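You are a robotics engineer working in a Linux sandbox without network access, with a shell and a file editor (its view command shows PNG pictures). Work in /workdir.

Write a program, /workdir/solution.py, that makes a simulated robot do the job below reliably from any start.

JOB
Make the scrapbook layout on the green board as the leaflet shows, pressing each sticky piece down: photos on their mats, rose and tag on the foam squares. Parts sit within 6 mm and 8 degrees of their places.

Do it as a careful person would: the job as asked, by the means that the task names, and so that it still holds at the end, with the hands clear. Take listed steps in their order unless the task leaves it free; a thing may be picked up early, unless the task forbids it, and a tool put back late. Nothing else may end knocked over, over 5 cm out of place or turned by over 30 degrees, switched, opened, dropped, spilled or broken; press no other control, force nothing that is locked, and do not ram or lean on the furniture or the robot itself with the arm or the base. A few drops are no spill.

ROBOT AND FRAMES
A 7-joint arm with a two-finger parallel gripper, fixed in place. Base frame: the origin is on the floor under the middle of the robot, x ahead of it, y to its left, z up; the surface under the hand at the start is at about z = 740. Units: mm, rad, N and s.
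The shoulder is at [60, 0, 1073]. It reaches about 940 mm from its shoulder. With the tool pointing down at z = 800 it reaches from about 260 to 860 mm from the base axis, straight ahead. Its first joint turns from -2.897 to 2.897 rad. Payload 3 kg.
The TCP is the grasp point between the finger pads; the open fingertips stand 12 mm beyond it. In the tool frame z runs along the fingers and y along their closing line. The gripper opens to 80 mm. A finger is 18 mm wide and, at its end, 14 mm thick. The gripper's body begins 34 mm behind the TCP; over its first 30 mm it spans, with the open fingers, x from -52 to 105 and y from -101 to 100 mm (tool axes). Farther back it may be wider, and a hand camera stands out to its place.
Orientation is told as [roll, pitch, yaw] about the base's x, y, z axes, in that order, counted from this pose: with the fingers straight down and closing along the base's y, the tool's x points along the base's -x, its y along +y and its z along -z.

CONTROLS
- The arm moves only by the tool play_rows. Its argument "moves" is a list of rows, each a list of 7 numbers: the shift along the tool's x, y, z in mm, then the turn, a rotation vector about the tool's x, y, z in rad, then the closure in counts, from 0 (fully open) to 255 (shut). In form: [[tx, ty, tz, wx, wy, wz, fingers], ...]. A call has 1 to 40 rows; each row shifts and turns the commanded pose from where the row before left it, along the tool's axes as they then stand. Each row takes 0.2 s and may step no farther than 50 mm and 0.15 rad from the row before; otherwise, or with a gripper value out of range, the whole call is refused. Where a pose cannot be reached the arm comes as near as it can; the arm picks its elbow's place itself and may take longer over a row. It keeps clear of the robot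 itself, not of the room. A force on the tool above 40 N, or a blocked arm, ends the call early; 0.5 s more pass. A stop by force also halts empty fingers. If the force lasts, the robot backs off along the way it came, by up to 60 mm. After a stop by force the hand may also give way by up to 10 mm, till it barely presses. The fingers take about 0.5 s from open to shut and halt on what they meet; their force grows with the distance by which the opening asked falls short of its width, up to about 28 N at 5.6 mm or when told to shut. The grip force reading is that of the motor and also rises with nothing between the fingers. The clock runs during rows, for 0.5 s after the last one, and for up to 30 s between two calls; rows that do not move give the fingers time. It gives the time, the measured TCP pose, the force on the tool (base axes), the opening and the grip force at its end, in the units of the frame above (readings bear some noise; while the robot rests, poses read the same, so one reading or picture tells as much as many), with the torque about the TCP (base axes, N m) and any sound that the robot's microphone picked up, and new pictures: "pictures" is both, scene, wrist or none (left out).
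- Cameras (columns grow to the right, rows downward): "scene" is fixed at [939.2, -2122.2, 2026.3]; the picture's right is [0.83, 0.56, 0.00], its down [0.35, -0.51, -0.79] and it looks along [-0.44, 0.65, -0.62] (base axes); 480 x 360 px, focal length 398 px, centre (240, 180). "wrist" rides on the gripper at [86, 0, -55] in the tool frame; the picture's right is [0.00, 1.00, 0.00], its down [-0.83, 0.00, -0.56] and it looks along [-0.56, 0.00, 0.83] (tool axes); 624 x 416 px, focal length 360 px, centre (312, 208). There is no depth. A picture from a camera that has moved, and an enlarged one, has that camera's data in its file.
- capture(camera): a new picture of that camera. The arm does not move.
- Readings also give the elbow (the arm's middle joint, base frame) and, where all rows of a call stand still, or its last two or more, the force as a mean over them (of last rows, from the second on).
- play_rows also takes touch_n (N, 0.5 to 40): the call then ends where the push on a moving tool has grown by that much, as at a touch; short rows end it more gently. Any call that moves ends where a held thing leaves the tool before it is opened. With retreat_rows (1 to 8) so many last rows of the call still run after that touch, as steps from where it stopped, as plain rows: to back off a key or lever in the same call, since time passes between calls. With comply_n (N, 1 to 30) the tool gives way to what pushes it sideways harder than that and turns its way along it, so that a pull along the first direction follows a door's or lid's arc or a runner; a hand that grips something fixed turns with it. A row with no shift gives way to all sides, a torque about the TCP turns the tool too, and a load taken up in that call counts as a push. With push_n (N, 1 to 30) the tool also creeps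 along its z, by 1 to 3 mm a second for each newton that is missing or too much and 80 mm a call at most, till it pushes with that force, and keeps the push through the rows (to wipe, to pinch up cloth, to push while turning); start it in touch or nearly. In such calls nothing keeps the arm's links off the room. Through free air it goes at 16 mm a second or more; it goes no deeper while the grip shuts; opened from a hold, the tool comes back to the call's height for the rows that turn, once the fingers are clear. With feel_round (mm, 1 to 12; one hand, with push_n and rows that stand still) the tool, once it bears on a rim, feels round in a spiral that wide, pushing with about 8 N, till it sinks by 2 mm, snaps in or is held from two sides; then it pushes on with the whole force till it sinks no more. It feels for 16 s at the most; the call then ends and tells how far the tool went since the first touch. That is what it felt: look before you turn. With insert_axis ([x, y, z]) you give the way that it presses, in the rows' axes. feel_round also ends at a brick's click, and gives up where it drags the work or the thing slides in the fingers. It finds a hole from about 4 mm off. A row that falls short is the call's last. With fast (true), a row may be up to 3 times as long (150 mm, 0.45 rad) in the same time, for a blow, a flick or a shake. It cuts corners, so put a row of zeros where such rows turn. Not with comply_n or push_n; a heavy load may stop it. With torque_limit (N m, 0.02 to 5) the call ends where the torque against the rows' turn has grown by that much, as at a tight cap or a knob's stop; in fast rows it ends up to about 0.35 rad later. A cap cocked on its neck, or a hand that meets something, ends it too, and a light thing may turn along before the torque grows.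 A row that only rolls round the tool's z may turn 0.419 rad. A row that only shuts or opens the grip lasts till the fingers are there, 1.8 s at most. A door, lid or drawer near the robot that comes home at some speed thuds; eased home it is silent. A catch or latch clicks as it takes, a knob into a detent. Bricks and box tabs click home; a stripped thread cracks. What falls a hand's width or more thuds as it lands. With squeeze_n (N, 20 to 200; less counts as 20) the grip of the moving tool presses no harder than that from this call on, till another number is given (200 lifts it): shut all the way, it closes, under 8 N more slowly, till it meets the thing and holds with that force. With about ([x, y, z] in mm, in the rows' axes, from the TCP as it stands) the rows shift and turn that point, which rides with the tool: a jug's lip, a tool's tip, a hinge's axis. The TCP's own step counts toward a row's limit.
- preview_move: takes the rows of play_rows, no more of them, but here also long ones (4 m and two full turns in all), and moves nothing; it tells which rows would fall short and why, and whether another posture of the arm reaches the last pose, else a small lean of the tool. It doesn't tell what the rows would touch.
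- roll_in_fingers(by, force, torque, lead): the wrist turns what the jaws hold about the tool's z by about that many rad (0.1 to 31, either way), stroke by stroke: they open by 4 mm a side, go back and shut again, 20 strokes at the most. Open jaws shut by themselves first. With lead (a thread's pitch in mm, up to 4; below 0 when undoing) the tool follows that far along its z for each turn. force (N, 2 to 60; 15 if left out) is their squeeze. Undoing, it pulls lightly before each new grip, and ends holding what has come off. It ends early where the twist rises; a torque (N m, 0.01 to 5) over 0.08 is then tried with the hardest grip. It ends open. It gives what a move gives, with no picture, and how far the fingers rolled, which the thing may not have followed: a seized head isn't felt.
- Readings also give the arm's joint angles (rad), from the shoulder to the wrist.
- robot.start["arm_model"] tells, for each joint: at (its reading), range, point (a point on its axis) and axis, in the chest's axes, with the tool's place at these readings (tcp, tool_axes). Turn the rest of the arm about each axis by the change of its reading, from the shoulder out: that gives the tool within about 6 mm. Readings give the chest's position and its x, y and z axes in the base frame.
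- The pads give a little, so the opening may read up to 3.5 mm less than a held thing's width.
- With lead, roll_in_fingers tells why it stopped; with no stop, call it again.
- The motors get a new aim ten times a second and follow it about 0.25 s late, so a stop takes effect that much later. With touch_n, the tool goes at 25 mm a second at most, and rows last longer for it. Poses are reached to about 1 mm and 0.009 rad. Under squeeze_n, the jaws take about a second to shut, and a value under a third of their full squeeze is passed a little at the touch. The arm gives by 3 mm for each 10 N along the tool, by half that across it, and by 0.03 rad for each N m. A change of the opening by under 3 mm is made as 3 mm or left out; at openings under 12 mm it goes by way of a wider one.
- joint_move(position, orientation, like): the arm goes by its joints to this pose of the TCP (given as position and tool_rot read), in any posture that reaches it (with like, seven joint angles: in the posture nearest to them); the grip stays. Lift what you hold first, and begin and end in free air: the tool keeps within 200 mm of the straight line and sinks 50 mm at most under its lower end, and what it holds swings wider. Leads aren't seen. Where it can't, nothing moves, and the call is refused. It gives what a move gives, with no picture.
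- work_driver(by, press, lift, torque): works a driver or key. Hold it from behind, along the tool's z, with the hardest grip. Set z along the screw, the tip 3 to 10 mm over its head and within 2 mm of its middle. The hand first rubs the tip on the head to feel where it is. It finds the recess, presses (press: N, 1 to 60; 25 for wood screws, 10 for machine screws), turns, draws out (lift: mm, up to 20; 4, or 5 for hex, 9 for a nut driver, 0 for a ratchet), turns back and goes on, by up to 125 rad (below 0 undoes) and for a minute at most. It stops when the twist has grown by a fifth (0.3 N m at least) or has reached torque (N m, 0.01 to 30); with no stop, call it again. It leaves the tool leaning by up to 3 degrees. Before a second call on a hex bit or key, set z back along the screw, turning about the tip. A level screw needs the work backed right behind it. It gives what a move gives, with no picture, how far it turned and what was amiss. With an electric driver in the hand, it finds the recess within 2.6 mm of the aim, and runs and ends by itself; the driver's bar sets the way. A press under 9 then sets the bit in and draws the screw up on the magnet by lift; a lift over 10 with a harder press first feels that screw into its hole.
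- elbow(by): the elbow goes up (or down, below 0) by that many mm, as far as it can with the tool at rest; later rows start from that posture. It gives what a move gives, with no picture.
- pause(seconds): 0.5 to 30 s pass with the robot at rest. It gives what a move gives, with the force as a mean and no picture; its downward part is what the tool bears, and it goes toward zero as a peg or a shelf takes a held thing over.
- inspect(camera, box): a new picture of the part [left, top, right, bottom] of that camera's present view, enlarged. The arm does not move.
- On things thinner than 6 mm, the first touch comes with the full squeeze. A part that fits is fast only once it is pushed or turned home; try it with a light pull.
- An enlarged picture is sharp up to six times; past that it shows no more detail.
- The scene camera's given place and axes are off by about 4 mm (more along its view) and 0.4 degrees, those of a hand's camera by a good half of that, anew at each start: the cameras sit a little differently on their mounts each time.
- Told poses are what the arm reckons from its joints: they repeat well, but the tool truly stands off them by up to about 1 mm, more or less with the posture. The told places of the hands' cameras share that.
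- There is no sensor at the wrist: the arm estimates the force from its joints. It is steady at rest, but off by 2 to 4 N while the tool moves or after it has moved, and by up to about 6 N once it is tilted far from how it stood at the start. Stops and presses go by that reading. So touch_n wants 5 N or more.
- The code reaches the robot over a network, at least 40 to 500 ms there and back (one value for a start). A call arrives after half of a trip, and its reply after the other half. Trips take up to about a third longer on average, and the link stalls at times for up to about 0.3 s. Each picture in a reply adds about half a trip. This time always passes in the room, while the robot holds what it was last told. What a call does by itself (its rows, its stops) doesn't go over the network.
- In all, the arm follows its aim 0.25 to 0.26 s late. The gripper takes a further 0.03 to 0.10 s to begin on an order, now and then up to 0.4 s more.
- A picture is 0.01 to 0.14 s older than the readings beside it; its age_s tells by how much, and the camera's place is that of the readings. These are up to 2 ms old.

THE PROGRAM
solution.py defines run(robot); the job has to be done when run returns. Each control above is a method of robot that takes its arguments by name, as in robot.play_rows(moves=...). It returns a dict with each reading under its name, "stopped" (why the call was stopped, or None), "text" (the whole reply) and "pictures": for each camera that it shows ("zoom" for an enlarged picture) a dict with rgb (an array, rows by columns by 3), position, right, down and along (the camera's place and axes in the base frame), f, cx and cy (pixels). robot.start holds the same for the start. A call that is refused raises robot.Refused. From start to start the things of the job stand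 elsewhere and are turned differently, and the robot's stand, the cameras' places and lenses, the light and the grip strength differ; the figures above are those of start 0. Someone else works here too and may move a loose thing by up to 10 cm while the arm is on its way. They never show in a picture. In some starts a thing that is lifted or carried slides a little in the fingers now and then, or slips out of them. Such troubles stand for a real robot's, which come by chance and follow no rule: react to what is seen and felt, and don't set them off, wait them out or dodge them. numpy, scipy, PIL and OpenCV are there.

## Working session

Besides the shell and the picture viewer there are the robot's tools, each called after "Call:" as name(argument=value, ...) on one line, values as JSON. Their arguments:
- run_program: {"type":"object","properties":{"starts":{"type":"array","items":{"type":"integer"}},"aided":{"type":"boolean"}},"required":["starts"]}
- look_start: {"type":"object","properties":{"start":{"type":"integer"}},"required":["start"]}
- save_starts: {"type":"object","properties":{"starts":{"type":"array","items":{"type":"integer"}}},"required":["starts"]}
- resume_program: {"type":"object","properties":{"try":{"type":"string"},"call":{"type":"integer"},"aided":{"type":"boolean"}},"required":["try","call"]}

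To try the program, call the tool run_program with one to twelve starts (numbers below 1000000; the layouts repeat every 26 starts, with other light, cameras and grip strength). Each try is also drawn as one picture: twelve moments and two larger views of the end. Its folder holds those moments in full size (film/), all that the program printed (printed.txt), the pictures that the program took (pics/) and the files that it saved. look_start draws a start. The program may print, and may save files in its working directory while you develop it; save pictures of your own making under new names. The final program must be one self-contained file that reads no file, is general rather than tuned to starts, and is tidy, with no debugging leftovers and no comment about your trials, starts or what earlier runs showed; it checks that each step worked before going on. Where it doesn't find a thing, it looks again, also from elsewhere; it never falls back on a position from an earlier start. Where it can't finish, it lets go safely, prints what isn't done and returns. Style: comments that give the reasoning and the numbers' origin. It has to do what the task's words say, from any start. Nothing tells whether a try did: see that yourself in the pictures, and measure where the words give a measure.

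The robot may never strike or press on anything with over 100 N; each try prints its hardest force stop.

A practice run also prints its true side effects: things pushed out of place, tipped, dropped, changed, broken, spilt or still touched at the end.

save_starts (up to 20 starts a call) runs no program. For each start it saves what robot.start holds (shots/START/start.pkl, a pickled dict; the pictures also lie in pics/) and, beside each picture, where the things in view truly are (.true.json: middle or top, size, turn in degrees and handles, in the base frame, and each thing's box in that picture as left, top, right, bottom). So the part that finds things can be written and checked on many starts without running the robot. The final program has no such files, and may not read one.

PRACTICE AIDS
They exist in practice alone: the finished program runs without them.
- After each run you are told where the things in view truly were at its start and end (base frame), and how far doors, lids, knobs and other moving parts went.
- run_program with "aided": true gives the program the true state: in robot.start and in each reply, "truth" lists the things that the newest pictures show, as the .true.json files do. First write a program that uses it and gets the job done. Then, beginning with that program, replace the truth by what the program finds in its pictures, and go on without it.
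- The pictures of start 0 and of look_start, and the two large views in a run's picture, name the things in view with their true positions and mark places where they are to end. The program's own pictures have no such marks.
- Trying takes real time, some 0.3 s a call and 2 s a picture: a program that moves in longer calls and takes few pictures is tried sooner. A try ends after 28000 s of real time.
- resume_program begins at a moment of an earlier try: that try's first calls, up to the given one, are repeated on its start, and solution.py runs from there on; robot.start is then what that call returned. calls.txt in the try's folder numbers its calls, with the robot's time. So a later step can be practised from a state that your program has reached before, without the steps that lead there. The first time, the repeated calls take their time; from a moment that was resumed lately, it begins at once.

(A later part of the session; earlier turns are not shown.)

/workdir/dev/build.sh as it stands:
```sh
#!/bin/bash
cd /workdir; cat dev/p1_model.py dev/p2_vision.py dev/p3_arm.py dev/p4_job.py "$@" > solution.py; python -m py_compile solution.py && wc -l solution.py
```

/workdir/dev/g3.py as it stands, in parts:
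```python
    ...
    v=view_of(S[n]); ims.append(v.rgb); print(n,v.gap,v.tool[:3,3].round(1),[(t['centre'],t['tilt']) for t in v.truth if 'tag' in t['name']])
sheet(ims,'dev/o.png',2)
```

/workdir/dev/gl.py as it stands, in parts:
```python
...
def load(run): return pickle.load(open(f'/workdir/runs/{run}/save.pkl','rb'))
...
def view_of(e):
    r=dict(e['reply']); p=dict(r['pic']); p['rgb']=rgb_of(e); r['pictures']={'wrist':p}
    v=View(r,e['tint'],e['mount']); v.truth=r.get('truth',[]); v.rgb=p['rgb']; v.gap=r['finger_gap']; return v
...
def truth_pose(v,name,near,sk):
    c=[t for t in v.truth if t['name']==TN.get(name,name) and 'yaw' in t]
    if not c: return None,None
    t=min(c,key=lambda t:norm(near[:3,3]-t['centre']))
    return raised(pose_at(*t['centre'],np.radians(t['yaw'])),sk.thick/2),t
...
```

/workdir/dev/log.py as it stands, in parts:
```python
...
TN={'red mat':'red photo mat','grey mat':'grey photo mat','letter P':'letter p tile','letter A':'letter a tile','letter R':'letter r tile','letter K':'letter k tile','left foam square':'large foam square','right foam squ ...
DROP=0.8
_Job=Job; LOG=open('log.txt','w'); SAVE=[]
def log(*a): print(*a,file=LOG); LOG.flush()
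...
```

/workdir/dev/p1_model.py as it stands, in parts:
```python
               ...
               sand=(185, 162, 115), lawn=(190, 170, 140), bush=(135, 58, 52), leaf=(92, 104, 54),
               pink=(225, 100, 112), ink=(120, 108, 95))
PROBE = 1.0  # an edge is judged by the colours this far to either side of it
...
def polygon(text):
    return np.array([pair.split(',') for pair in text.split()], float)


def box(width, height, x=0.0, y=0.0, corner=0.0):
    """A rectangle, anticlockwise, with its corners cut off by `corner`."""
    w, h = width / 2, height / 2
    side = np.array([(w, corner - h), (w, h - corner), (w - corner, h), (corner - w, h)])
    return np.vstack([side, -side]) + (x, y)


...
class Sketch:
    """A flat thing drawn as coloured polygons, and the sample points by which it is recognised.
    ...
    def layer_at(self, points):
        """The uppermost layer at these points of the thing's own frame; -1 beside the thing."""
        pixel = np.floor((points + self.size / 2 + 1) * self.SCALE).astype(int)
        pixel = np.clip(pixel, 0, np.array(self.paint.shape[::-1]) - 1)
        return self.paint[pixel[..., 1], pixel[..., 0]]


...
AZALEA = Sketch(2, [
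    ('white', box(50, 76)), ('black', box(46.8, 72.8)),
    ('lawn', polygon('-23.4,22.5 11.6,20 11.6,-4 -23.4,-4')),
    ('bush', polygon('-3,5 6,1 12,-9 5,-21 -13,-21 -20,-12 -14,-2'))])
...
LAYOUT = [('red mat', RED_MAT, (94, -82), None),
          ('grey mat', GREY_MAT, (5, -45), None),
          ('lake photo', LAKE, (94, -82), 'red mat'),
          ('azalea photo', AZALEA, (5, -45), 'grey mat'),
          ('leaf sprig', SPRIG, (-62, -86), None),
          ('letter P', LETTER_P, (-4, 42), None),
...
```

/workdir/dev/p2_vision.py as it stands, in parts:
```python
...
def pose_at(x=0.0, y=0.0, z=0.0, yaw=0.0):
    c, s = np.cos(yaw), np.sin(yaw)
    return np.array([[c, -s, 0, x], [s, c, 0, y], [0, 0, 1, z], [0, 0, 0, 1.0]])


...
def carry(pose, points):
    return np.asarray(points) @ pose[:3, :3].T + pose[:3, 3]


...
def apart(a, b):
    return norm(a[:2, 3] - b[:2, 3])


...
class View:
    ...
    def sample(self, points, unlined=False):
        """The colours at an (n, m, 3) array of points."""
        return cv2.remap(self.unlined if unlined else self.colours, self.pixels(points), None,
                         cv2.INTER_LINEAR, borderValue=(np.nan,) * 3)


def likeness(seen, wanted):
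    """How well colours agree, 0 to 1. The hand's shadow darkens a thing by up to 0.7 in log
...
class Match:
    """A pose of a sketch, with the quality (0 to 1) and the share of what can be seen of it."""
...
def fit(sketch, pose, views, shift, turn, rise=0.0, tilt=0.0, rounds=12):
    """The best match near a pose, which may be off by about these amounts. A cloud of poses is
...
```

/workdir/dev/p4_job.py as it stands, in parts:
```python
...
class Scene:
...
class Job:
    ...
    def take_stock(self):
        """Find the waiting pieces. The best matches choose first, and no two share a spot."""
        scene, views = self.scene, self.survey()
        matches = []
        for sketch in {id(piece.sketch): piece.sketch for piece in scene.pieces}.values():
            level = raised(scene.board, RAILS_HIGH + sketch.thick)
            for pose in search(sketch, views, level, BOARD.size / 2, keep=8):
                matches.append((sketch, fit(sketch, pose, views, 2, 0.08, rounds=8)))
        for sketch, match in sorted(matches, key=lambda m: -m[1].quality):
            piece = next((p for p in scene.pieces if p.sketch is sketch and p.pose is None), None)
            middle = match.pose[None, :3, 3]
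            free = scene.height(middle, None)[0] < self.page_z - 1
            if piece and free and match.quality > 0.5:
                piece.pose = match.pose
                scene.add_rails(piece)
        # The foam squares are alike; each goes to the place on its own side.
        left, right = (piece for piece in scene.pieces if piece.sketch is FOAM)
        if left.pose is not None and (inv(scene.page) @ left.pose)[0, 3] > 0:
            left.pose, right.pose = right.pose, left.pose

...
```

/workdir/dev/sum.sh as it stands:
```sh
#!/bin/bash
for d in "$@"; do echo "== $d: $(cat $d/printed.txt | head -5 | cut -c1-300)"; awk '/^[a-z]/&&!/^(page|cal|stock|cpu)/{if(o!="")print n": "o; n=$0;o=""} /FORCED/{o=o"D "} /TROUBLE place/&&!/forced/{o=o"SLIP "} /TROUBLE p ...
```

```bash
cd /workdir; cp dev/p4_job.py dev/p4_job_044.py; cat runs/044_*/log.txt | grep -c FORCED; cat runs/044_*/log.txt | grep "TROUBLE" | grep -v forced | cut -c1-70 | sort | uniq -c; grep -h "^END" runs/044_*/log.txt | cut -c1-200; cat runs/044_*/log.txt | grep "^  pick" | awk '$NF!=""{print}' | grep -c "tight True"
```

```text
82
      1   TROUBLE pick push stopped in row 6: the force on the tool changed by
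      1   TROUBLE pick the fingers did not get down beside it gap 53.8 dz 0.4
      1   TROUBLE pick the fingers did not get down beside it gap 53.9 dz 0.2
      1   TROUBLE pick the fingers did not get down beside it gap 55.7 dz 0.5
      1   TROUBLE pick the fingers did not get down beside it gap 56.0 dz 0.2
      1   TROUBLE pick the fingers did not get down beside it gap 70.0 dz 0.4
      1   TROUBLE pick the fingers did not keep hold of it gap 0.0 dz 11.9
      1   TROUBLE pick the fingers did not keep hold of it gap 0.0 dz 16.1
      1   TROUBLE pick the fingers did not keep hold of it gap 10.1 dz 17.9
      1   TROUBLE pick the fingers did not keep hold of it gap 32.1 dz 14.9
      1   TROUBLE pick the fingers did not keep hold of it gap 55.1 dz 12.8
      1   TROUBLE place stopped in row 1: the held thing left the tool; the co
      2   TROUBLE place stopped in row 3: the held thing left the tool; the co
      2   TROUBLE place stopped in row 6: the held thing left the tool; the co
      1   TROUBLE place stopped in row 7: the held thing left the tool; the co
END red ma 3.2/0, grey m 1.0/0, lake p 4.5/2, azalea 1.0/0, leaf s 1.0/-1, P 1.0/0, A 1.0/0, R 0.0/0, K 2.0/0, left f unseen, right  unseen, tag 0.0/0, rose 1.4/0
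END red ma 1.4/0, grey m 0.0/0, lake p 1.0/0, azalea 0.0/0, leaf s 0.0/-1, P 2.2/1, A 1.0/-1, R 1.4/0, K 1.0/0, left f 2.2/0, right  0.0/0, tag 1.0/-1, rose 1.4/0
END red ma 1.5/1, grey m 1.4/0, lake p 1.5/0, azalea 1.5/0, leaf s 0.7/-1, P 1.2/1, A 0.3/0, R 0.4/-1, K 0.3/0, left f unseen, right  unseen, tag 1.2/1, rose 0.7/0
END red ma 1.4/0, grey m 1.0/0, lake p 3.2/3, azalea 1.4/1, leaf s 1.0/0, P 0.0/0, A 1.0/1, R 1.0/0, K 1.4/1, left f unseen, right  unseen, tag 2.0/0, rose 1.4/0
END red ma 0.7/0, grey m 0.8/0, lake p 0.8/-1, azalea 2.7/-1, leaf s 1.0/-1, P 0.5/0, A 2.3/0, R 0.7/0, K 0.3/0, left f unseen, right  unseen, tag 3.3/0, rose 1.1/-1
END red ma 1.6/1, grey m 0.5/0, lake p 2.1/0, azalea 0.5/0, leaf s 0.3/1, P 0.5/-1, A 0.7/-1, R 0.4/0, K 0.7/0, left f unseen, right  unseen, tag 2.3/1, rose 0.7/1
END red ma 1.4/-1, grey m 1.4/0, lake p 0.0/-1, azalea 1.0/0, leaf s 1.0/-1, P 1.0/-1, A 1.0/1, R 1.0/0, K 2.2/0, left f 1.0/0, right  1.4/0, tag 1.0/-1, rose 2.0/0
END red ma 1.6/0, grey m 1.3/0, lake p 1.6/0, azalea 2.3/0, leaf s 1.2/-1, P 0.5/0, A 1.7/0, R 0.7/1, K 1.0/-1, left f 0.7/1, right  143.9/1, tag 0.9/1, rose 0.7/0
80
```

```bash
cd /workdir && python - <<'E'
import re,glob,numpy as np,collections
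R=collections.defaultdict(list)
for f in glob.glob('runs/0*/log.txt'):
    n=int(f[5:8])
    if n not in(25,26,29,30,31,44): continue
    for l in open(f):
        m=re.match(r'  see (.*?) (True|False) q (\S+) c (\S+) e (\S+) s (\S+) \[.*?\] (no truth|err \[(.*?)\] yaw (\S+))',l)
        if not m: continue
        good=m[8] is not None and np.linalg.norm(np.array(m[8].split(),float)[:2])<3.5 and abs(float(m[9]))<6
        name='foam' if 'foam' in m[1] else 'letter' if 'letter' in m[1] else m[1]
        R[name].append((good,m[2]=='True',*map(float,m.group(3,4,5)),f[5:17]))
for k,v in R.items():
    g=np.array([x[2:5] for x in v if x[0] and x[1]]); 
    print(k,len(g),'true q min/1%/5%/50%',np.percentile(g[:,0],[0,1,5,50]).round(2),'| good rejected',[x[2:5] for x in v if x[0] and not x[1]][:6],'| bad accepted',[x[2:] for x in v if not x[0] and x[1]][:12])
E
```

```text
red mat 109 true q min/1%/5%/50% [0.79 0.79 0.81 0.88] | good rejected [] | bad accepted [(0.58, 0.71, 0.48, '029_start512'), (0.64, 0.79, 0.52, '029_start507')]
grey mat 131 true q min/1%/5%/50% [0.72 0.72 0.77 0.84] | good rejected [] | bad accepted []
lake photo 146 true q min/1%/5%/50% [0.71 0.74 0.78 0.82] | good rejected [(0.46, 0.29, 0.72)] | bad accepted []
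azalea photo 135 true q min/1%/5%/50% [0.56 0.58 0.59 0.64] | good rejected [] | bad accepted []
leaf sprig 127 true q min/1%/5%/50% [0.72 0.73 0.75 0.8 ] | good rejected [] | bad accepted []
letter 449 true q min/1%/5%/50% [0.68 0.75 0.78 0.84] | good rejected [] | bad accepted []
foam 229 true q min/1%/5%/50% [0.53 0.56 0.59 0.72] | good rejected [] | bad accepted [(0.51, 0.78, 0.56, '030_start613'), (0.54, 0.79, 0.57, '031_start720'), (0.54, 0.81, 0.55, '031_start720'), (0.53, 0.8, 0.56, '031_start720'), (0.54, 0.81, 0.55, '031_start720'), (0.53, 0.8, 0.55, '031_start720'), (0.5, 0.75, 0.59, '031_start717'), (0.56, 0.81, 0.58, '030_start616')]
tag 133 true q min/1%/5%/50% [0.7  0.72 0.76 0.84] | good rejected [] | bad accepted [(0.65, 0.8, 0.52, '029_start508'), (0.62, 0.74, 0.52, '029_start508'), (0.62, 0.74, 0.52, '029_start508'), (0.61, 0.72, 0.51, '029_start508'), (0.61, 0.7, 0.54, '029_start511'), (0.55, 0.64, 0.48, '029_start511'), (0.64, 0.77, 0.53, '029_start509'), (0.61, 0.72, 0.53, '029_start509')]
rose 137 true q min/1%/5%/50% [0.66 0.67 0.74 0.8 ] | good rejected [] | bad accepted []
```

```bash
cd /workdir && nproc && cat > dev/g8.py <<'E'
exec(open('/workdir/dev/gl.py').read())
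import glob,multiprocessing as mp
def one(d):
    S=pickle.load(open(d,'rb')); i=next(n for n,e in enumerate(S) if 'state' in e); st=S[i]['state']
    V=[e for e in S[:i] if e['kind']=='view']; V=[view_of(e) for e in V[-4:-1]]
    if min(v.tool[2,3] for v in V)<950: return None
    s=Scene(); out=[]
    for p,(a,b) in zip(s.pieces,st['pieces']):
        out.append(fit(p.sketch,a,V,2,0.08,rounds=8).quality if a is not None else 0)
    C=[]
    for e in S:
        if e['kind']=='believes' and e['piece']=='azalea photo':
            m=Match(AZALEA,e['pose'],[view_of(S[k]) for k in e['views']])
            if m.edge>0.7: C.append((m.colour,m.quality))
    return out,np.min(C,0) if C else (1,1)
if __name__=='__main__':
    D=[d for d in sorted(glob.glob('runs/0*/save.pkl')) if int(d[5:8]) in(26,29,30,31,44)]
    R=[r for r in mp.Pool(4).map(one,D) if r]; Q=np.array([r[0] for r in R]); print(len(R))
    for n,q in zip(LAYOUT,Q.T): print(n[0],np.percentile(q,[0,10,50]).round(2))
    print(np.sort(np.array([r[1] for r in R]),0)[:6].round(2).T)
E
python dev/g8.py
```

```text
2
38
red mat [0.67 0.69 0.75]
grey mat [0.83 0.84 0.88]
lake photo [0.71 0.72 0.78]
azalea photo [0.6  0.63 0.68]
leaf sprig [0.7  0.75 0.79]
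letter P [0.51 0.57 0.61]
letter A [0.54 0.6  0.65]
letter R [0.57 0.62 0.67]
letter K [0.54 0.6  0.64]
left foam square [0.82 0.87 0.93]
right foam square [0.74 0.87 0.93]
tag [0.83 0.87 0.89]
rose [0.65 0.67 0.73]
[[0.4  0.41 0.41 0.41 0.41 0.42]
 [0.56 0.58 0.58 0.59 0.59 0.59]]
```

```bash
cd /workdir && cat > dev/g9.py <<'E'
exec(open('/workdir/dev/gl.py').read())
import glob
sk=AZALEA; A=[]; IM=[]; D=[]
xs,ys=np.meshgrid(np.arange(-27,27,0.2),np.arange(40,-40,-0.2)); P=np.dstack([xs,ys,0*xs])
for d in sorted(glob.glob('runs/0*/save.pkl')):
    if int(d[5:8]) not in(26,30,31,44): continue
    S=pickle.load(open(d,'rb'))
    for e in S:
        if e['kind']=='believes' and e['piece']=='azalea photo':
            V=[view_of(S[k]) for k in e['views']]; m=Match(sk,e['pose'],V)
            if m.edge>0.7:
                D.append((e['pose'],[dict(S[k]) for k in e['views']]))
                for v in V: IM.append(v.sample(carry(e['pose'],P)))
pickle.dump(D,open('dev/aza.pkl','wb'))
IM=np.array(IM); M=np.nanmedian(IM,0); np.save('dev/aza.npy',IM[:,::2,::2].astype(np.float16))
def rgb(M):
    g=M[...,0]-(M[...,1]+M[...,2])/3
    return np.clip(np.nan_to_num(np.exp(np.stack([g+M[...,1],g,g+M[...,2]],-1))-10),0,255).astype(np.uint8)
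L=sk.layer_at(P[...,:2]); model=sk.palette[L]; like=np.nanmean(likeness(IM,model),0)
out=np.hstack([rgb(M),rgb(model),np.repeat((np.nan_to_num(like)*255).astype(np.uint8)[...,None],3,2)])
cv2.imwrite('dev/o.png',cv2.resize(out,None,fx=1.3,fy=1.3)[...,::-1]); print(len(IM))
for i in range(4): print(i,np.nanmean(like[L==i]).round(2),rgb(np.nanmedian(M[L==i],0)))
E
python dev/g9.py
```

```text
123
0 0.84 [157 150 134]
1 0.38 [33 28 22]
2 0.78 [124 108  92]
3 0.41 [75 36 28]
```

View /workdir/dev/o.png

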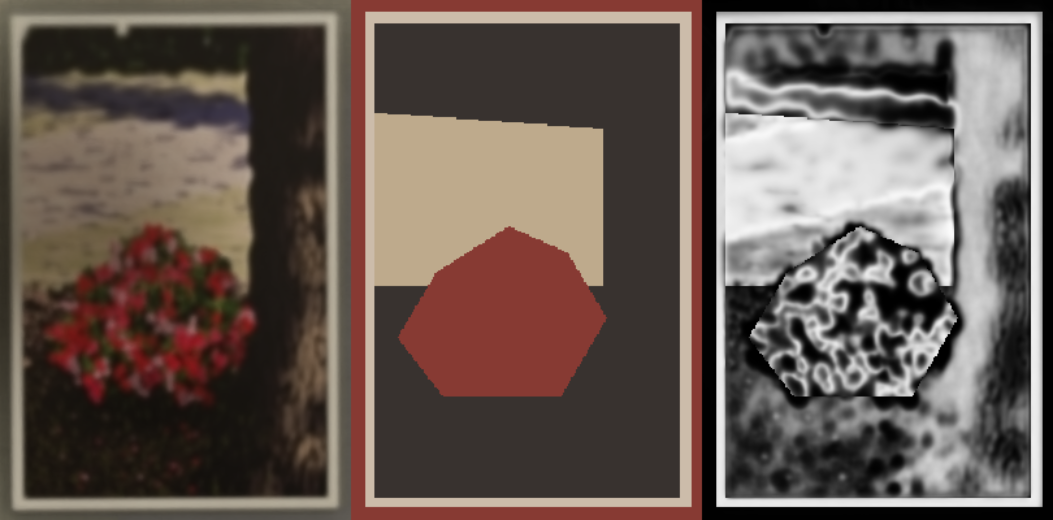

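```bash
cd /workdir && cat > dev/g10.py <<'E'
exec(open('/workdir/dev/gl.py').read())
from scipy.optimize import minimize
IM=np.load('dev/aza.npy').astype(np.float32)[::2]; xs,ys=np.meshgrid(np.arange(-27,27,0.4),np.arange(40,-40,-0.4))
lay=[('white', box(50, 76)), ('black', box(46.8, 72.8)),
    ('sky', polygon('-23.4,28 11.6,25 11.6,20 -23.4,22.5')),
    ('sand', polygon('17,13 23.4,13 23.4,-26 17,-26')),
    ('lawn', polygon('-23.4,22.5 11.6,20 11.6,-4 -23.4,-4')),
    ('bush', polygon('-3,5 6,1 12,-9 5,-21 -13,-21 -20,-12 -14,-2'))]
sk=Sketch(2,lay); L=sk.layer_at(np.dstack([xs,ys]))
for i in range(1,6):
    X=IM[:,L==i][:,::7].reshape(-1,3); X=X[np.isfinite(X).all(1)]; med=np.median(X,0)+[0.33,0,0]
    r=minimize(lambda c:-likeness(X,np.r_[med[0],c]).mean(),med[1:],method='Nelder-Mead'); c=np.r_[med[0],r.x]
    g=c[0]-(c[1]+c[2])/3; print(i,(np.exp([g+c[1],g,g+c[2]])-10).round(),-r.fun,likeness(X,sk.palette[i]).mean())
E
python dev/g10.py
```

```text
1 [49. 41. 33.] 0.7153720264089691 0.39029914
2 [87. 77. 83.] 0.5995969172805443 0.02378975
3 [99. 80. 64.] 0.8841921043612336 0.34141624
4 [180. 157. 129.] 0.8026718240761637 0.7823208
5 [127.  50.  42.] 0.424125826252052 0.40805358
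```

```bash
cd /workdir && cp dev/p1_model.py dev/p1_model_044.py && cat > dev/g11.py <<'E'
exec(open('/workdir/dev/gl.py').read())
D=pickle.load(open('dev/aza.pkl','rb')); R=[]
for pose,V in D:
    V=[view_of(v) for v in V]; m=fit(AZALEA,pose,V,1.5,0.03); f=fit(AZALEA,pose@pose_at(yaw=np.pi),V,1.5,0.03)
    tp,t=truth_pose(V[-1],'azalea photo',pose,AZALEA)
    R.append((m.quality,m.colour,m.edge,f.quality,apart(m.pose,tp) if t else 0,apart(m.pose,pose)))
print(np.percentile(R,[0,10,50,90,100],axis=0).round(2))
E
python dev/g11.py; python - <<'E'
p='/workdir/dev/p1_model.py'; s=open(p).read()
def rep(a,b):
    global s
    assert s.count(a)==1,a
    s=s.replace(a,b)
rep("""pink=(225, 100, 112), ink=(120, 108, 95))""","""pink=(225, 100, 112), ink=(120, 108, 95), soil=(50, 42, 34), bark=(99, 80, 64),
               shadow=(87, 77, 83))""")
rep("""    ('white', box(50, 76)), ('black', box(46.8, 72.8)),
""","""    ('white', box(50, 76)), ('soil', box(46.8, 72.8)), ('bark', box(6.4, 39, 20.2, -6.5)),
    ('shadow', polygon('-23.4,28 11.6,25 11.6,20 -23.4,22.5')),
""")
open(p,'w').write(s)
E
python dev/g11.py
```

```text
[[0.58 0.4  0.76 0.35 0.11 0.  ]
 [0.6  0.42 0.82 0.37 0.29 0.  ]
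 [0.64 0.47 0.89 0.41 0.72 0.01]
 [0.66 0.49 0.91 0.44 1.19 0.02]
 [0.68 0.53 0.91 0.46 2.06 0.17]]
[[0.71 0.65 0.74 0.45 0.07 0.01]
 [0.75 0.69 0.79 0.47 0.26 0.05]
 [0.78 0.71 0.86 0.5  0.66 0.16]
 [0.79 0.73 0.87 0.52 1.31 0.51]
 [0.8  0.76 0.87 0.53 2.07 1.05]]
```

```bash
cd /workdir && sed -i 's/if piece and free and match.quality > 0.5:/if piece and free and match.quality > 0.42:/' dev/p4_job.py && sed -i 's/^DROP=0.8/DROP=0.0/' dev/log.py && cat > dev/x5.py <<'E'

_J2=Job
class Job(_J2):
    def take_stock(s):
        _J2.take_stock(s); sc=s.scene
        for i in s.rng.permutation(13)[:5]:
            p=sc.pieces[i]; log('  forget',p.name)
            sc.rails=[r for r in sc.rails if apart(r[1],p.pose)>0.31*p.sketch.size.max()+1]; p.pose=p.home=None
E
dev/build.sh dev/log.py dev/x5.py
```

```text
1452 solution.py
```

Call:
run_program(starts=[902,905,909], aided=true)

```text
start 902: the program ran to its end; ended at 755 s after 412 calls; force stops 0; side effects: none; picture: runs/045_start902/film.png
truly, at the start (base frame, mm): azalea photo middle [315.0, 704.0, 754.0], turned -45.0 degrees; lake photo middle [103.0, 633.0, 754.0], turned -45.0 degrees; large foam square middle [247.0, 622.0, 755.0], turned -45.0 degrees; large foam square middle [481.0, 247.0, 755.0], turned -45.0 degrees; chipboard rose middle [180.0, 562.0, 754.0], turned -45.0 degrees; journaling tag middle [576.0, 187.0, 754.0], turned -45.0 degrees; leaf sprig middle [566.0, 297.0, 754.0], turned -45.0 degrees; letter p tile middle [728.0, 325.0, 754.0], turned -45.0 degrees; letter a tile middle [633.0, 421.0, 754.0], turned -45.0 degrees; letter r tile middle [665.0, 262.0, 754.0], turned -45.0 degrees; letter k tile middle [681.0, 373.0, 754.0], turned -45.0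 degrees; facing page middle [410.0, 481.0, 747.0], turned -45.0 degrees; green project board middle [410.0, 481.0, 746.0], turned -45.0 degrees
truly, at the end (base frame, mm): grey photo mat middle [383.0, 446.0, 748.0], turned -45.0 degrees; azalea photo middle [383.0, 446.0, 750.0], turned -44.0 degrees; red photo mat middle [421.0, 358.0, 748.0], turned -45.0 degrees; lake photo middle [420.0, 357.0, 750.0], turned -45.0 degrees; chipboard rose middle [364.0, 506.0, 753.0], turned -44.0 degrees; journaling tag middle [460.0, 398.0, 753.0], turned -45.0 degrees; leaf sprig middle [307.0, 466.0, 748.0], turned -45.0 degrees; letter p tile middle [438.0, 515.0, 749.0], turned -45.0 degrees; letter a tile middle [469.0, 486.0, 749.0], turned -45.0 degrees; letter r tile middle [498.0, 454.0, 749.0], turned -44.0 degrees; letter k tile middle [529.0, 424.0, 749.0], turned -44.0 degrees; facing page middle [411.0, 482.0, 747.0], turned -45.0 degrees; green project board middle [410.0, 481.0, 746.0], turned -45.0 degrees; scrapbook layout leaflet middle [624.0, 706.0, 873.0], turned -37.0 degrees
All pieces are pressed down on their places.

start 905: the program ran to its end; ended at 636 s after 342 calls; force stops 0; side effects: none; picture: runs/045_start905/film.png
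truly, at the start (base frame, mm): grey photo mat middle [570.0, 480.0, 754.0], turned -90.0 degrees; azalea photo middle [570.0, 375.0, 754.0], turned -90.0 degrees; red photo mat middle [465.0, 475.0, 754.0], turned -90.0 degrees; lake photo middle [370.0, 475.0, 754.0], turned -90.0 degrees; large foam square middle [465.0, 365.0, 755.0], turned -90.0 degrees; chipboard rose middle [375.0, 370.0, 754.0], turned -90.0 degrees; journaling tag middle [390.0, -175.0, 754.0], turned -90.0 degrees; leaf sprig middle [460.0, -90.0, 754.0], turned -90.0 degrees; letter a tile middle [595.0, -50.0, 754.0], turned -90.0 degrees; letter k tile middle [595.0, -118.0, 754.0], turned -90.0 degrees; facing page middle [480.0, 150.0, 747.0], turned -90.0 degrees; green project board middle [480.0, 150.0, 746.0], turned -90.0 degrees
truly, at the end (base frame, mm): grey photo mat middle [437.0, 145.0, 748.0], turned -90.0 degrees; azalea photo middle [436.0, 145.0, 750.0], turned -91.0 degrees; red photo mat middle [400.0, 55.0, 748.0], turned -89.0 degrees; lake photo middle [400.0, 55.0, 750.0], turned -90.0 degrees; chipboard rose middle [465.0, 199.0, 753.0], turned -90.0 degrees; journaling tag middle [455.0, 57.0, 753.0], turned -90.0 degrees; leaf sprig middle [395.0, 212.0, 748.0], turned -91.0 degrees; letter p tile middle [524.0, 154.0, 749.0], turned -91.0 degrees; letter a tile middle [524.0, 110.0, 749.0], turned -91.0 degrees; letter r tile middle [523.0, 69.0, 749.0], turned -89.0 degrees; letter k tile middle [522.0, 26.0, 749.0], turned -91.0 degrees; facing page middle [481.0, 150.0, 747.0], turned -90.0 degrees; green project board middle [480.0, 150.0, 746.0], turned -90.0 degrees; scrapbook layout leaflet middle [787.0, 274.0, 873.0], turned -83.0 degrees
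All pieces are pressed down on their places.

start 909: the program ran to its end; ended at 541 s after 324 calls; force stops 0; side effects: none; picture: runs/045_start909/film.png
truly, at the start (base frame, mm): grey photo mat middle [170.0, 707.0, 754.0], turned -45.0 degrees; azalea photo middle [244.0, 633.0, 754.0], turned -45.0 degrees; red photo mat middle [99.0, 629.0, 754.0], turned -45.0 degrees; lake photo middle [32.0, 562.0, 754.0], turned -45.0 degrees; large foam square middle [177.0, 552.0, 755.0], turned -45.0 degrees; large foam square middle [410.0, 177.0, 755.0], turned -45.0 degrees; chipboard rose middle [110.0, 491.0, 754.0], turned -45.0 degrees; journaling tag middle [506.0, 117.0, 754.0], turned -45.0 degrees; leaf sprig middle [495.0, 226.0, 754.0], turned -45.0 degrees; letter p tile middle [658.0, 255.0, 754.0], turned -45.0 degrees; letter a tile middle [562.0, 350.0, 754.0], turned -45.0 degrees; letter k tile middle [610.0, 302.0, 754.0], turned -45.0 degrees; facing page middle [339.0, 410.0, 747.0], turned -45.0 degrees; green project board middle [339.0, 410.0, 746.0], turned -45.0 degrees
truly, at the end (base frame, mm): grey photo mat middle [311.0, 377.0, 748.0], turned -46.0 degrees; azalea photo middle [311.0, 376.0, 750.0], turned -45.0 degrees; red photo mat middle [349.0, 288.0, 748.0], turned -44.0 degrees; lake photo middle [350.0, 289.0, 750.0], turned -45.0 degrees; chipboard rose middle [294.0, 435.0, 753.0], turned -45.0 degrees; journaling tag middle [388.0, 328.0, 753.0], turned -46.0 degrees; leaf sprig middle [236.0, 394.0, 748.0], turned -46.0 degrees; letter p tile middle [368.0, 444.0, 749.0], turned -44.0 degrees; letter a tile middle [398.0, 414.0, 749.0], turned -45.0 degrees; letter r tile middle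 [428.0, 386.0, 749.0], turned -46.0 degrees; letter k tile middle [459.0, 353.0, 749.0], turned -45.0 degrees; facing page middle [340.0, 412.0, 747.0], turned -45.0 degrees; green project board middle [339.0, 410.0, 746.0], turned -45.0 degrees; scrapbook layout leaflet middle [571.0, 639.0, 873.0], turned -46.0 degrees
All pieces are pressed down on their places.
```

```bash
cd /workdir; dev/sum.sh runs/045_* | cut -c1-600; grep -h -A7 "HUNT" runs/045_*/log.txt | grep "see .* True\|TROUBLE" | cut -c1-150 | head -24
```

```text
== runs/045_start902: OK
leaf sprig: h |letter P: SLIP h - - x(stoppedrow6:the) h |letter R: h pg? |letter K: h |left foam square: h SLIP h - t |right foam square: h SLIP h - t |PAGE before [-1.0 1.7 1.5 0.3]|END red ma 1.6/0, grey m 0.7/0, lake p 0.8/0, azalea 0.7/1, leaf s 1.2/0, P 0.5/0, A 2.0/0, R 0.7/1, K 0.7/1, tag 1.3/0, rose 0.3/1|PAGE [-0.9 1.0 1.5 0.1] t 749.4
== runs/045_start905: OK
red mat: h pg? SLIP h |azalea photo: h pg? |letter R: h - |letter K: h |right foam square: h |PAGE before [-1.5 1.7 1.5 0.3]|END red ma 1.4/1, grey m 1.0/0, lake p 1.4/0, azalea 0.0/-1, leaf s 0.0/-1, P 1.0/-1, A 1.4/-1, R 1.0/1, K 1.4/-1, tag 1.0/0, rose 1.0/0|PAGE [-0.9 0.8 1.5 0.2] t 630.1
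== runs/045_start909: OK
grey mat: h pg? |azalea photo: h pg? |letter P: h - pg? |right foam square: h |tag: h |PAGE before [-1.0 2.5 1.5 0.3]|END red ma 0.7/1, grey m 0.8/-1, lake p 2.1/0, azalea 1.0/0, leaf s 1.2/-1, P 1.2/1, A 0.7/0, R 2.3/-1, K 1.0/0, tag 0.9/-1, rose 1.2/0|PAGE [-1.0 2.2 1.5 0.1] t 535.9
  see leaf sprig True q 0.83 c 0.77 e 0.90 s 2.00 [239.8 -20.3 9.6 0.7] err [-0.5 -0.0 1.0] yaw 0.8 tilt 0/0 v [35, 36]
  see leaf sprig True q 0.74 c 0.76 e 0.72 s 1.00 [-62.0 -84.5 3.5 1.0] err [-0.2 -0.7 0.9] yaw 1.2 tilt 0/0 v [40]
  see letter P True q 0.72 c 0.70 e 0.74 s 2.00 [246.7 96.5 9.6 2.0] err [-0.3 -0.5 -0.3] yaw 1.1 tilt 28/29 v [53, 54]
  see letter P True q 0.74 c 0.72 e 0.75 s 2.00 [246.8 96.8 9.6 1.1] err [0.5 0.4 -0.3] yaw 0.3 tilt 29/28 v [57, 58]
  see letter P True q 0.83 c 0.83 e 0.82 s 1.00 [-3.9 43.5 4.5 -0.2] err [-0.4 0.2 0.4] yaw -0.1 tilt 0/0 v [62]
  see letter R True q 0.86 c 0.88 e 0.85 s 2.00 [335.0 24.2 9.5 -0.4] err [-0.2 -0.5 0.4] yaw -0.2 tilt 1/0 v [74, 75]
  see letter R True q 0.88 c 0.88 e 0.87 s 1.00 [81.0 41.8 4.5 0.5] err [-0.4 0.1 0.4] yaw -0.4 tilt 0/0 v [79]
  see letter K True q 0.87 c 0.87 e 0.87 s 1.81 [268.3 114.5 9.8 0.4] err [-0.0 -0.2 0.7] yaw 0.6 tilt 1/0 v [85, 86]
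  see letter K True q 0.85 c 0.82 e 0.88 s 1.00 [124.5 42.6 4.5 0.3] err [0.0 -1.0 0.4] yaw -0.5 tilt 0/0 v [90]
  see left foam square True q 0.88 c 0.93 e 0.97 s 2.00 [-215.3 -14.0 11.3 0.1] err [-1.0 0.1 0.2] yaw 0.2 tilt 0/0 v [96, 97]
  TROUBLE place stopped in row 7: the held thing left the tool; the commanded pose is now the measured one gap 7.2 [-71.7 -14.7 22.0 0.3]
  see left foam square True q 0.76 c 0.90 e 0.79 s 2.00 [-136.0 -14.2 6.5 90.7] err [0.5 0.1 0.4] yaw 0.8 tilt 0/0 v [105, 106]
  see right foam square True q 0.76 c 0.85 e 0.96 s 2.00 [214.6 -115.3 11.3 0.2] err [-0.0 -0.3 0.2] yaw 0.4 tilt 1/0 v [116, 117]
  TROUBLE place stopped in row 6: the held thing left the tool; the commanded pose is now the measured one gap 6.4 [113.1 -39.5 21.7 -0.1]
  see right foam square True q 0.71 c 0.84 e 0.85 s 2.00 [171.5 -82.6 5.0 0.0] err [-0.1 0.5 0.9] yaw 0.2 tilt 0/0 v [125, 126]
  see red mat True q 0.91 c 0.93 e 0.89 s 2.00 [-324.4 -12.7 8.9 0.2] err [-0.2 -1.3 -0.2] yaw 0.7 tilt 1/0 v [11, 12]
  TROUBLE place stopped in row 5: the held thing left the tool; the commanded pose is now the measured one gap 32.8 [-219.1 -30.6 24.8 0.0]
  see red mat True q 0.86 c 0.91 e 0.82 s 2.00 [-258.2 -24.1 11.5 0.3] err [-0.8 -1.2 -0.6] yaw 0.8 tilt 4/4 v [15, 16]
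  see red mat True q 0.88 c 0.93 e 0.84 s 1.00 [95.2 -81.0 3.5 1.1] err [0.0 0.1 0.4] yaw 0.7 tilt 0/0 v [20]
  see azalea photo True q 0.80 c 0.74 e 0.87 s 1.86 [-224.6 92.2 8.5 -0.6] err [-1.3 -0.5 -0.6] yaw -0.1 tilt 2/0 v [38, 39]
  see azalea photo True q 0.79 c 0.72 e 0.85 s 1.00 [4.3 -44.3 5.5 -1.2] err [-1.1 0.0 0.4] yaw 0.3 tilt 0/0 v [43]
  see letter R True q 0.86 c 0.88 e 0.84 s 2.00 [334.3 23.0 9.5 -0.3] err [-1.7 0.3 -0.1] yaw 0.2 tilt 1/0 v [70, 71]
  see letter K True q 0.86 c 0.87 e 0.86 s 1.76 [267.4 113.3 8.8 0.5] err [-2.5 -0.0 -0.8] yaw 1.0 tilt 1/0 v [81, 82]
  see letter K True q 0.85 c 0.82 e 0.89 s 1.00 [123.5 40.7 4.5 -0.2] err [-1.8 -0.9 -0.1] yaw 1.3 tilt 0/0 v [86]
```

```bash
cd /workdir && cat dev/build.sh && wc -l dev/p*.py && cat dev/p1_model.py
```

```text
#!/bin/bash
cd /workdir; cat dev/p1_model.py dev/p2_vision.py dev/p3_arm.py dev/p4_job.py "$@" > solution.py; python -m py_compile solution.py && wc -l solution.py
   202 dev/p1_model.py
   200 dev/p1_model_044.py
   251 dev/p2_vision.py
   111 dev/p3_arm.py
   786 dev/p4_job.py
   737 dev/p4_job_029.py
   772 dev/p4_job_030.py
   786 dev/p4_job_044.py
  3845 total
"""Make the scrapbook layout: find each piece, lay it on its place, check it, press it down.

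Lengths are mm, angles rad. A pose is a 4 x 4 matrix in the base frame; a flat thing's own frame
lies in the middle of its top face, x to its right and y to its top as one reads it.
"""
import copy
import itertools
from types import SimpleNamespace

import cv2
import numpy as np
from numpy.linalg import inv, norm
from scipy.optimize import linprog
from scipy.spatial.transform import Rotation

# ------------------------------------------------------------------------------------------------
# The kit: what the page and the pieces look like, and where the leaflet puts them
# ------------------------------------------------------------------------------------------------

# RGB of the kit's prints in full light, in a picture balanced on the green board.
COLOURS = dict(board=(57, 94, 68), paper=(215, 192, 165), white=(205, 188, 170),
               black=(56, 50, 47), grey=(125, 120, 116), red=(205, 48, 66), kraft=(205, 162, 105),
               cream=(215, 188, 155), sky=(120, 150, 182), wood=(58, 84, 50), water=(72, 124, 156),
               sand=(185, 162, 115), lawn=(190, 170, 140), bush=(135, 58, 52), leaf=(92, 104, 54),
               pink=(225, 100, 112), ink=(120, 108, 95), soil=(50, 42, 34), bark=(99, 80, 64),
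               shadow=(87, 77, 83))
PROBE = 1.0  # an edge is judged by the colours this far to either side of it


def shade(rgb):
    """Log brightness, log red/green and log blue/green. Shadow and exposure only add to the
    first, a colour cast only adds to the others; the 10 counts keep dark grain small."""
    r, g, b = np.moveaxis(np.log(np.asarray(rgb, np.float32) + 10), -1, 0)
    return np.stack([(r + g + b) / 3, r - g, b - g], -1)


def polygon(text):
    return np.array([pair.split(',') for pair in text.split()], float)


def box(width, height, x=0.0, y=0.0, corner=0.0):
    """A rectangle, anticlockwise, with its corners cut off by `corner`."""
    w, h = width / 2, height / 2
    side = np.array([(w, corner - h), (w, h - corner), (w - corner, h), (corner - w, h)])
    return np.vstack([side, -side]) + (x, y)


def oval(width, height, x, y):
    a = np.arange(12) * np.pi / 6
    return np.c_[x + width / 2 * np.cos(a), y + height / 2 * np.sin(a)]


def along(shape, step):
    """Evenly spaced points round a polygon, and their outward normals."""
    sides = np.roll(shape, -1, 0) - shape
    lengths = norm(sides, axis=1)
    ends = np.cumsum(lengths)
    at = np.arange(step / 2, ends[-1], step)
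    i = np.searchsorted(ends, at)
    tangents = sides[i] / lengths[i, None]
    sense = np.sign(cv2.contourArea(shape.astype(np.float32), oriented=True))
    return (shape[i] + tangents * (at - ends[i] + lengths[i])[:, None],
            sense * np.c_[tangents[:, 1], -tangents[:, 0]])


class Sketch:
    """A flat thing drawn as coloured polygons, and the sample points by which it is recognised.

    layers: (colour, polygon) in painting order, the first being the outline.
    turns:  in how many ways round it looks alike.
    lines:  thin printed lines, as points and normals.
    """
    SCALE = 4  # pixels per mm of the painted sketch

    def __init__(self, thick, layers, turns=1, lines=None):
        self.thick, self.turns, self.outline = thick, turns, layers[0][1]
        self.size = np.ptp(self.outline, axis=0)
        self.is_blank = len(layers) == 1 and layers[0][0] == 'white'
        # With no print to know it by, a blank thing has to be of its colour all over.
        self.colour_weight = 3 if self.is_blank else 1
        self.palette = shade([COLOURS[colour] for colour, _ in layers])
        # A pale rim hardly shows on the page: 0.1 is three times the grain. A strongly coloured
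        # one must show more, or the dots and petals within a thing would pass for it.
        self.faintest = 0.1 + 0.25 * norm(self.palette[0] - shade(COLOURS['paper']))
        self.paint = np.full(((self.size[::-1] + 2) * self.SCALE).astype(int), -1, np.int16)
        for i, (_, shape) in enumerate(layers):
            corners = np.round((shape + self.size / 2 + 1) * self.SCALE - 0.5).astype(np.int32)
            cv2.fillPoly(self.paint, [corners], i)
        step = max(3.0, self.size.max() / 50)

        # Spots well inside one colour, about a dozen across.
        grid = np.stack(np.meshgrid(*[np.linspace(-s, s, 13) * 0.46 for s in self.size]), -1)
        grid = grid.reshape(-1, 2)
        layer = self.layer_at(grid)
        plain = np.all([self.layer_at(grid + d) == layer for d in oval(2.4, 2.4, 0, 0)], 0)
        self.spots, self.spot_layers = grid[plain & (layer >= 0)], layer[plain & (layer >= 0)]
        self.grid = grid[layer >= 0]

        # Pairs of points across the printed edges, with the step in colour between them.
        self.rim, self.rim_normals = along(self.outline, step)
        firsts, seconds, steps = [np.zeros((0, 2))], [np.zeros((0, 2))], [np.zeros((0, 3))]
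        for _, shape in layers[1:]:
            points, normals = along(shape, step)
            inner, outer = points - PROBE * normals, points + PROBE * normals
            i, o = self.layer_at(inner), self.layer_at(outer)
            change = self.palette[i] - self.palette[o]
            keep = (i >= 0) & (o >= 0) & (norm(change, axis=1) > 0.3)
            firsts.append(inner[keep]), seconds.append(outer[keep]), steps.append(change[keep])
        for points, normals in lines or ():
            for side in (-1.2, 1.2):
                firsts.append(points), seconds.append(points + side * PROBE * normals)
                steps.append(np.tile(shade(COLOURS['ink']) - self.palette[0], (len(points), 1)))
        self.pairs = np.vstack(firsts), np.vstack(seconds)
        self.steps = np.vstack(steps).astype(np.float32)

    def layer_at(self, points):
        """The uppermost layer at these points of the thing's own frame; -1 beside the thing."""
        pixel = np.floor((points + self.size / 2 + 1) * self.SCALE).astype(int)
        pixel = np.clip(pixel, 0, np.array(self.paint.shape[::-1]) - 1)
        return self.paint[pixel[..., 1], pixel[..., 0]]


def tile(width, glyph, counter=None):
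    layers = [('black', box(width, 42, corner=2)), ('cream', polygon(glyph))]
    return Sketch(3, layers + ([('black', polygon(counter))] if counter else []))


# Sizes and drawings were measured in close pictures of the kit, rectified to its plane.
RED_MAT = Sketch(2, [('red', box(84, 58))], turns=2)
GREY_MAT = Sketch(2, [('grey', box(58, 84))], turns=2)
FOAM = Sketch(5, [('white', box(38, 38))], turns=4)
LAKE = Sketch(2, [
    ('white', box(76, 50)), ('sky', box(72.8, 46.8)),
    ('wood', polygon('-36.4,2.6 -21,3.2 -11,4.6 12,4.8 36.4,3.2 36.4,-9 -36.4,-9')),
    ('water', polygon('-36.4,-4 -21,-5 -11,-1.2 0,-6 10,-4.2 20,-5.4 36.4,-4 36.4,-18 -36.4,-18')),
    ('sand', polygon('-36.4,-10 -29,-11 -21,-15 11,-12.4 36.4,-13.4 36.4,-23.4 -36.4,-23.4'))])
AZALEA = Sketch(2, [
    ('white', box(50, 76)), ('soil', box(46.8, 72.8)), ('bark', box(6.4, 39, 20.2, -6.5)),
    ('shadow', polygon('-23.4,28 11.6,25 11.6,20 -23.4,22.5')),
    ('lawn', polygon('-23.4,22.5 11.6,20 11.6,-4 -23.4,-4')),
    ('bush', polygon('-3,5 6,1 12,-9 5,-21 -13,-21 -20,-12 -14,-2'))])
SPRIG = Sketch(2, [
    ('white', polygon('1,34.5 4,33 7,27.5 15,23 19,18.5 22.5,9 22.5,6.5 19,2 19,-3.5 22.5,-15.5 '
                      '21,-18.5 13.5,-18.5 9,-22 2.5,-33.5 -1,-34.5 -4,-32.5 -9.5,-19 -14,-16 '
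                      '-21,-15.5 -22.5,-12.5 -19,1 -19.5,5 -22.5,10.5 -19.5,21 -12.5,29 -4.5,31.5')),
    ('leaf', polygon('-20,11.5 -15,22 -8,27.5 0,27 -2.5,18 -9,13')),
    ('leaf', polygon('0.5,23 8,24 15,19.5 20.5,8 8,9.5 2.5,15')),
    ('leaf', polygon('-20,-13 -15,-1 -8,4.5 0,5 -2,-5 -9,-10.5')),
    ('leaf', polygon('0,0.5 7,1.5 15,-3.5 20.5,-16.5 8,-14 2,-8.5')),
    ('leaf', polygon('0.5,-13.5 4,-18 5,-23 0,-32 -5,-23 -4,-17'))])
TAG = Sketch(2, [('kraft', polygon('-22,-35 22,-35 22,25 12,35 -12,35 -22,25')),
                 ('red', oval(9, 9, 0, 27.2)), ('black', oval(4.4, 4.4, 0, 27.2))])
ROSE = Sketch(2, [
    ('red', polygon('-3,28.5 9,27 21,23 25.5,18.5 27,13 27,8.5 33,2.5 34,-1.5 32,-8.5 21.5,-21 '
                    '17,-19.5 16,-24.5 -1.5,-28.5 -7.5,-26.5 -14.5,-23 -25,-22.5 -34,-5.5 -25,8 '
                    '-17,14 -13,22 -8,26.5')),
    ('pink', polygon('-10,21 -8.3,18.5 -10.5,8 -10.7,-9 -16.5,-4 -17.3,2 -13.5,14')),
    ('pink', polygon('-6,16.5 -8.3,7 -6.5,-4 -1,-15 4,-18.7 3,-11 -4.5,2')),
    ('pink', polygon('-19.5,-12.7 -13.5,-12.7 0,-22.5 -4,-24 -14,-18.5'))])
LETTER_P = tile(31, '-13.5,18.5 5,18.5 11,15.5 14,8 11.5,-0.5 4,-4.5 -2.5,-4.5 -2.5,-11 0.5,-11 '
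                    '0.5,-18 -13.5,-18 -13.5,-11 -10,-11 -10,12 -13.5,12',
                '-2.5,12 3,11.5 6,7 3,2.5 -2.5,2.5')
LETTER_A = tile(36, '-4.7,18.5 4.7,18.5 13.7,-11 16.3,-11 16.3,-18 3,-18 3,-11 6.5,-11 5,-6.5 '
                    '-5,-6.5 -6.5,-11 -3,-11 -3,-18 -16.3,-18 -16.3,-11 -13.7,-11',
                '0,11 3.2,0 -3.2,0')
LETTER_R = tile(33, '-14.7,18.5 5,18.5 11,15 13,8.5 12,2.5 8.5,-1 10.5,-4 12,-11 14.7,-11 14.7,-18 '
                    '5.5,-18 3.5,-7 0.5,-4 -4,-3.5 -4,-11 -1,-11 -1,-18 -14.7,-18 -14.7,-11 '
                    '-11.3,-11 -11.3,12 -14.7,12', '-4,12 2.5,11.5 5.3,7.5 2.5,3.5 -4,3.2')
LETTER_K = tile(34, '-15.5,18.5 -2,18.5 -2,11.7 -5.2,11.7 -5.2,1.5 4.7,11.5 4.7,18.5 15.5,18.5 '
                    '15.5,11 13,11 3,1 12.7,-11 15.5,-11 15.5,-18 4.7,-18 4.7,-11 -5.2,0.8 '
                    '-5.2,-11 -2,-11 -2,-18 -15.5,-18 -15.5,-11 -12.3,-11 -12.3,11.7 -15.5,11.7')

# The leaflet's steps in their order: name, sketch, place on the page, and what it goes on.
# All pieces stand upright. The page has the outlines printed for those that go straight on it.
LAYOUT = [('red mat', RED_MAT, (94, -82), None),
          ('grey mat', GREY_MAT, (5, -45), None),
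          ('lake photo', LAKE, (94, -82), 'red mat'),
          ('azalea photo', AZALEA, (5, -45), 'grey mat'),
          ('leaf sprig', SPRIG, (-62, -86), None),
          ('letter P', LETTER_P, (-4, 42), None),
          ('letter A', LETTER_A, (39, 42), None),
          ('letter R', LETTER_R, (82, 42), None),
          ('letter K', LETTER_K, (125, 42), None),
          ('left foam square', FOAM, (-50, -16), None),
          ('right foam square', FOAM, (94, -26), None),
          ('tag', TAG, (94, -26), 'right foam square'),
          ('rose', ROSE, (-50, -16), 'left foam square')]


def page_sketch():
    """The 305 mm page: blackboard, stripes, scalloped foot, and lines 1.5 mm round the places."""
    layers = [('paper', box(305, 305)), ('black', box(305, 45.7, 0, 129.65)),
              ('black', box(305, 19, 0, -143))]
    layers += [('red', box(27.6, 32.7, -118.2 + 63.4 * i, 90.4)) for i in range(5)]
    layers += [('paper', oval(24.4, 13.4, -139.7 + 25.4 * i, -132.5)) for i in range(12)]
    rims = [(along(sketch.outline, 7), place) for _, sketch, place, on in LAYOUT if on is None]
    return Sketch(1.5, layers, lines=[(p + 1.5 * n + place, n) for (p, n), place in rims])


PAGE = page_sketch()
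BOARD = Sketch(6, [('board', box(760, 320))])
RAILS_HIGH = 7  # the pieces wait on pairs of rails, which leave their edges free for the fingers
```

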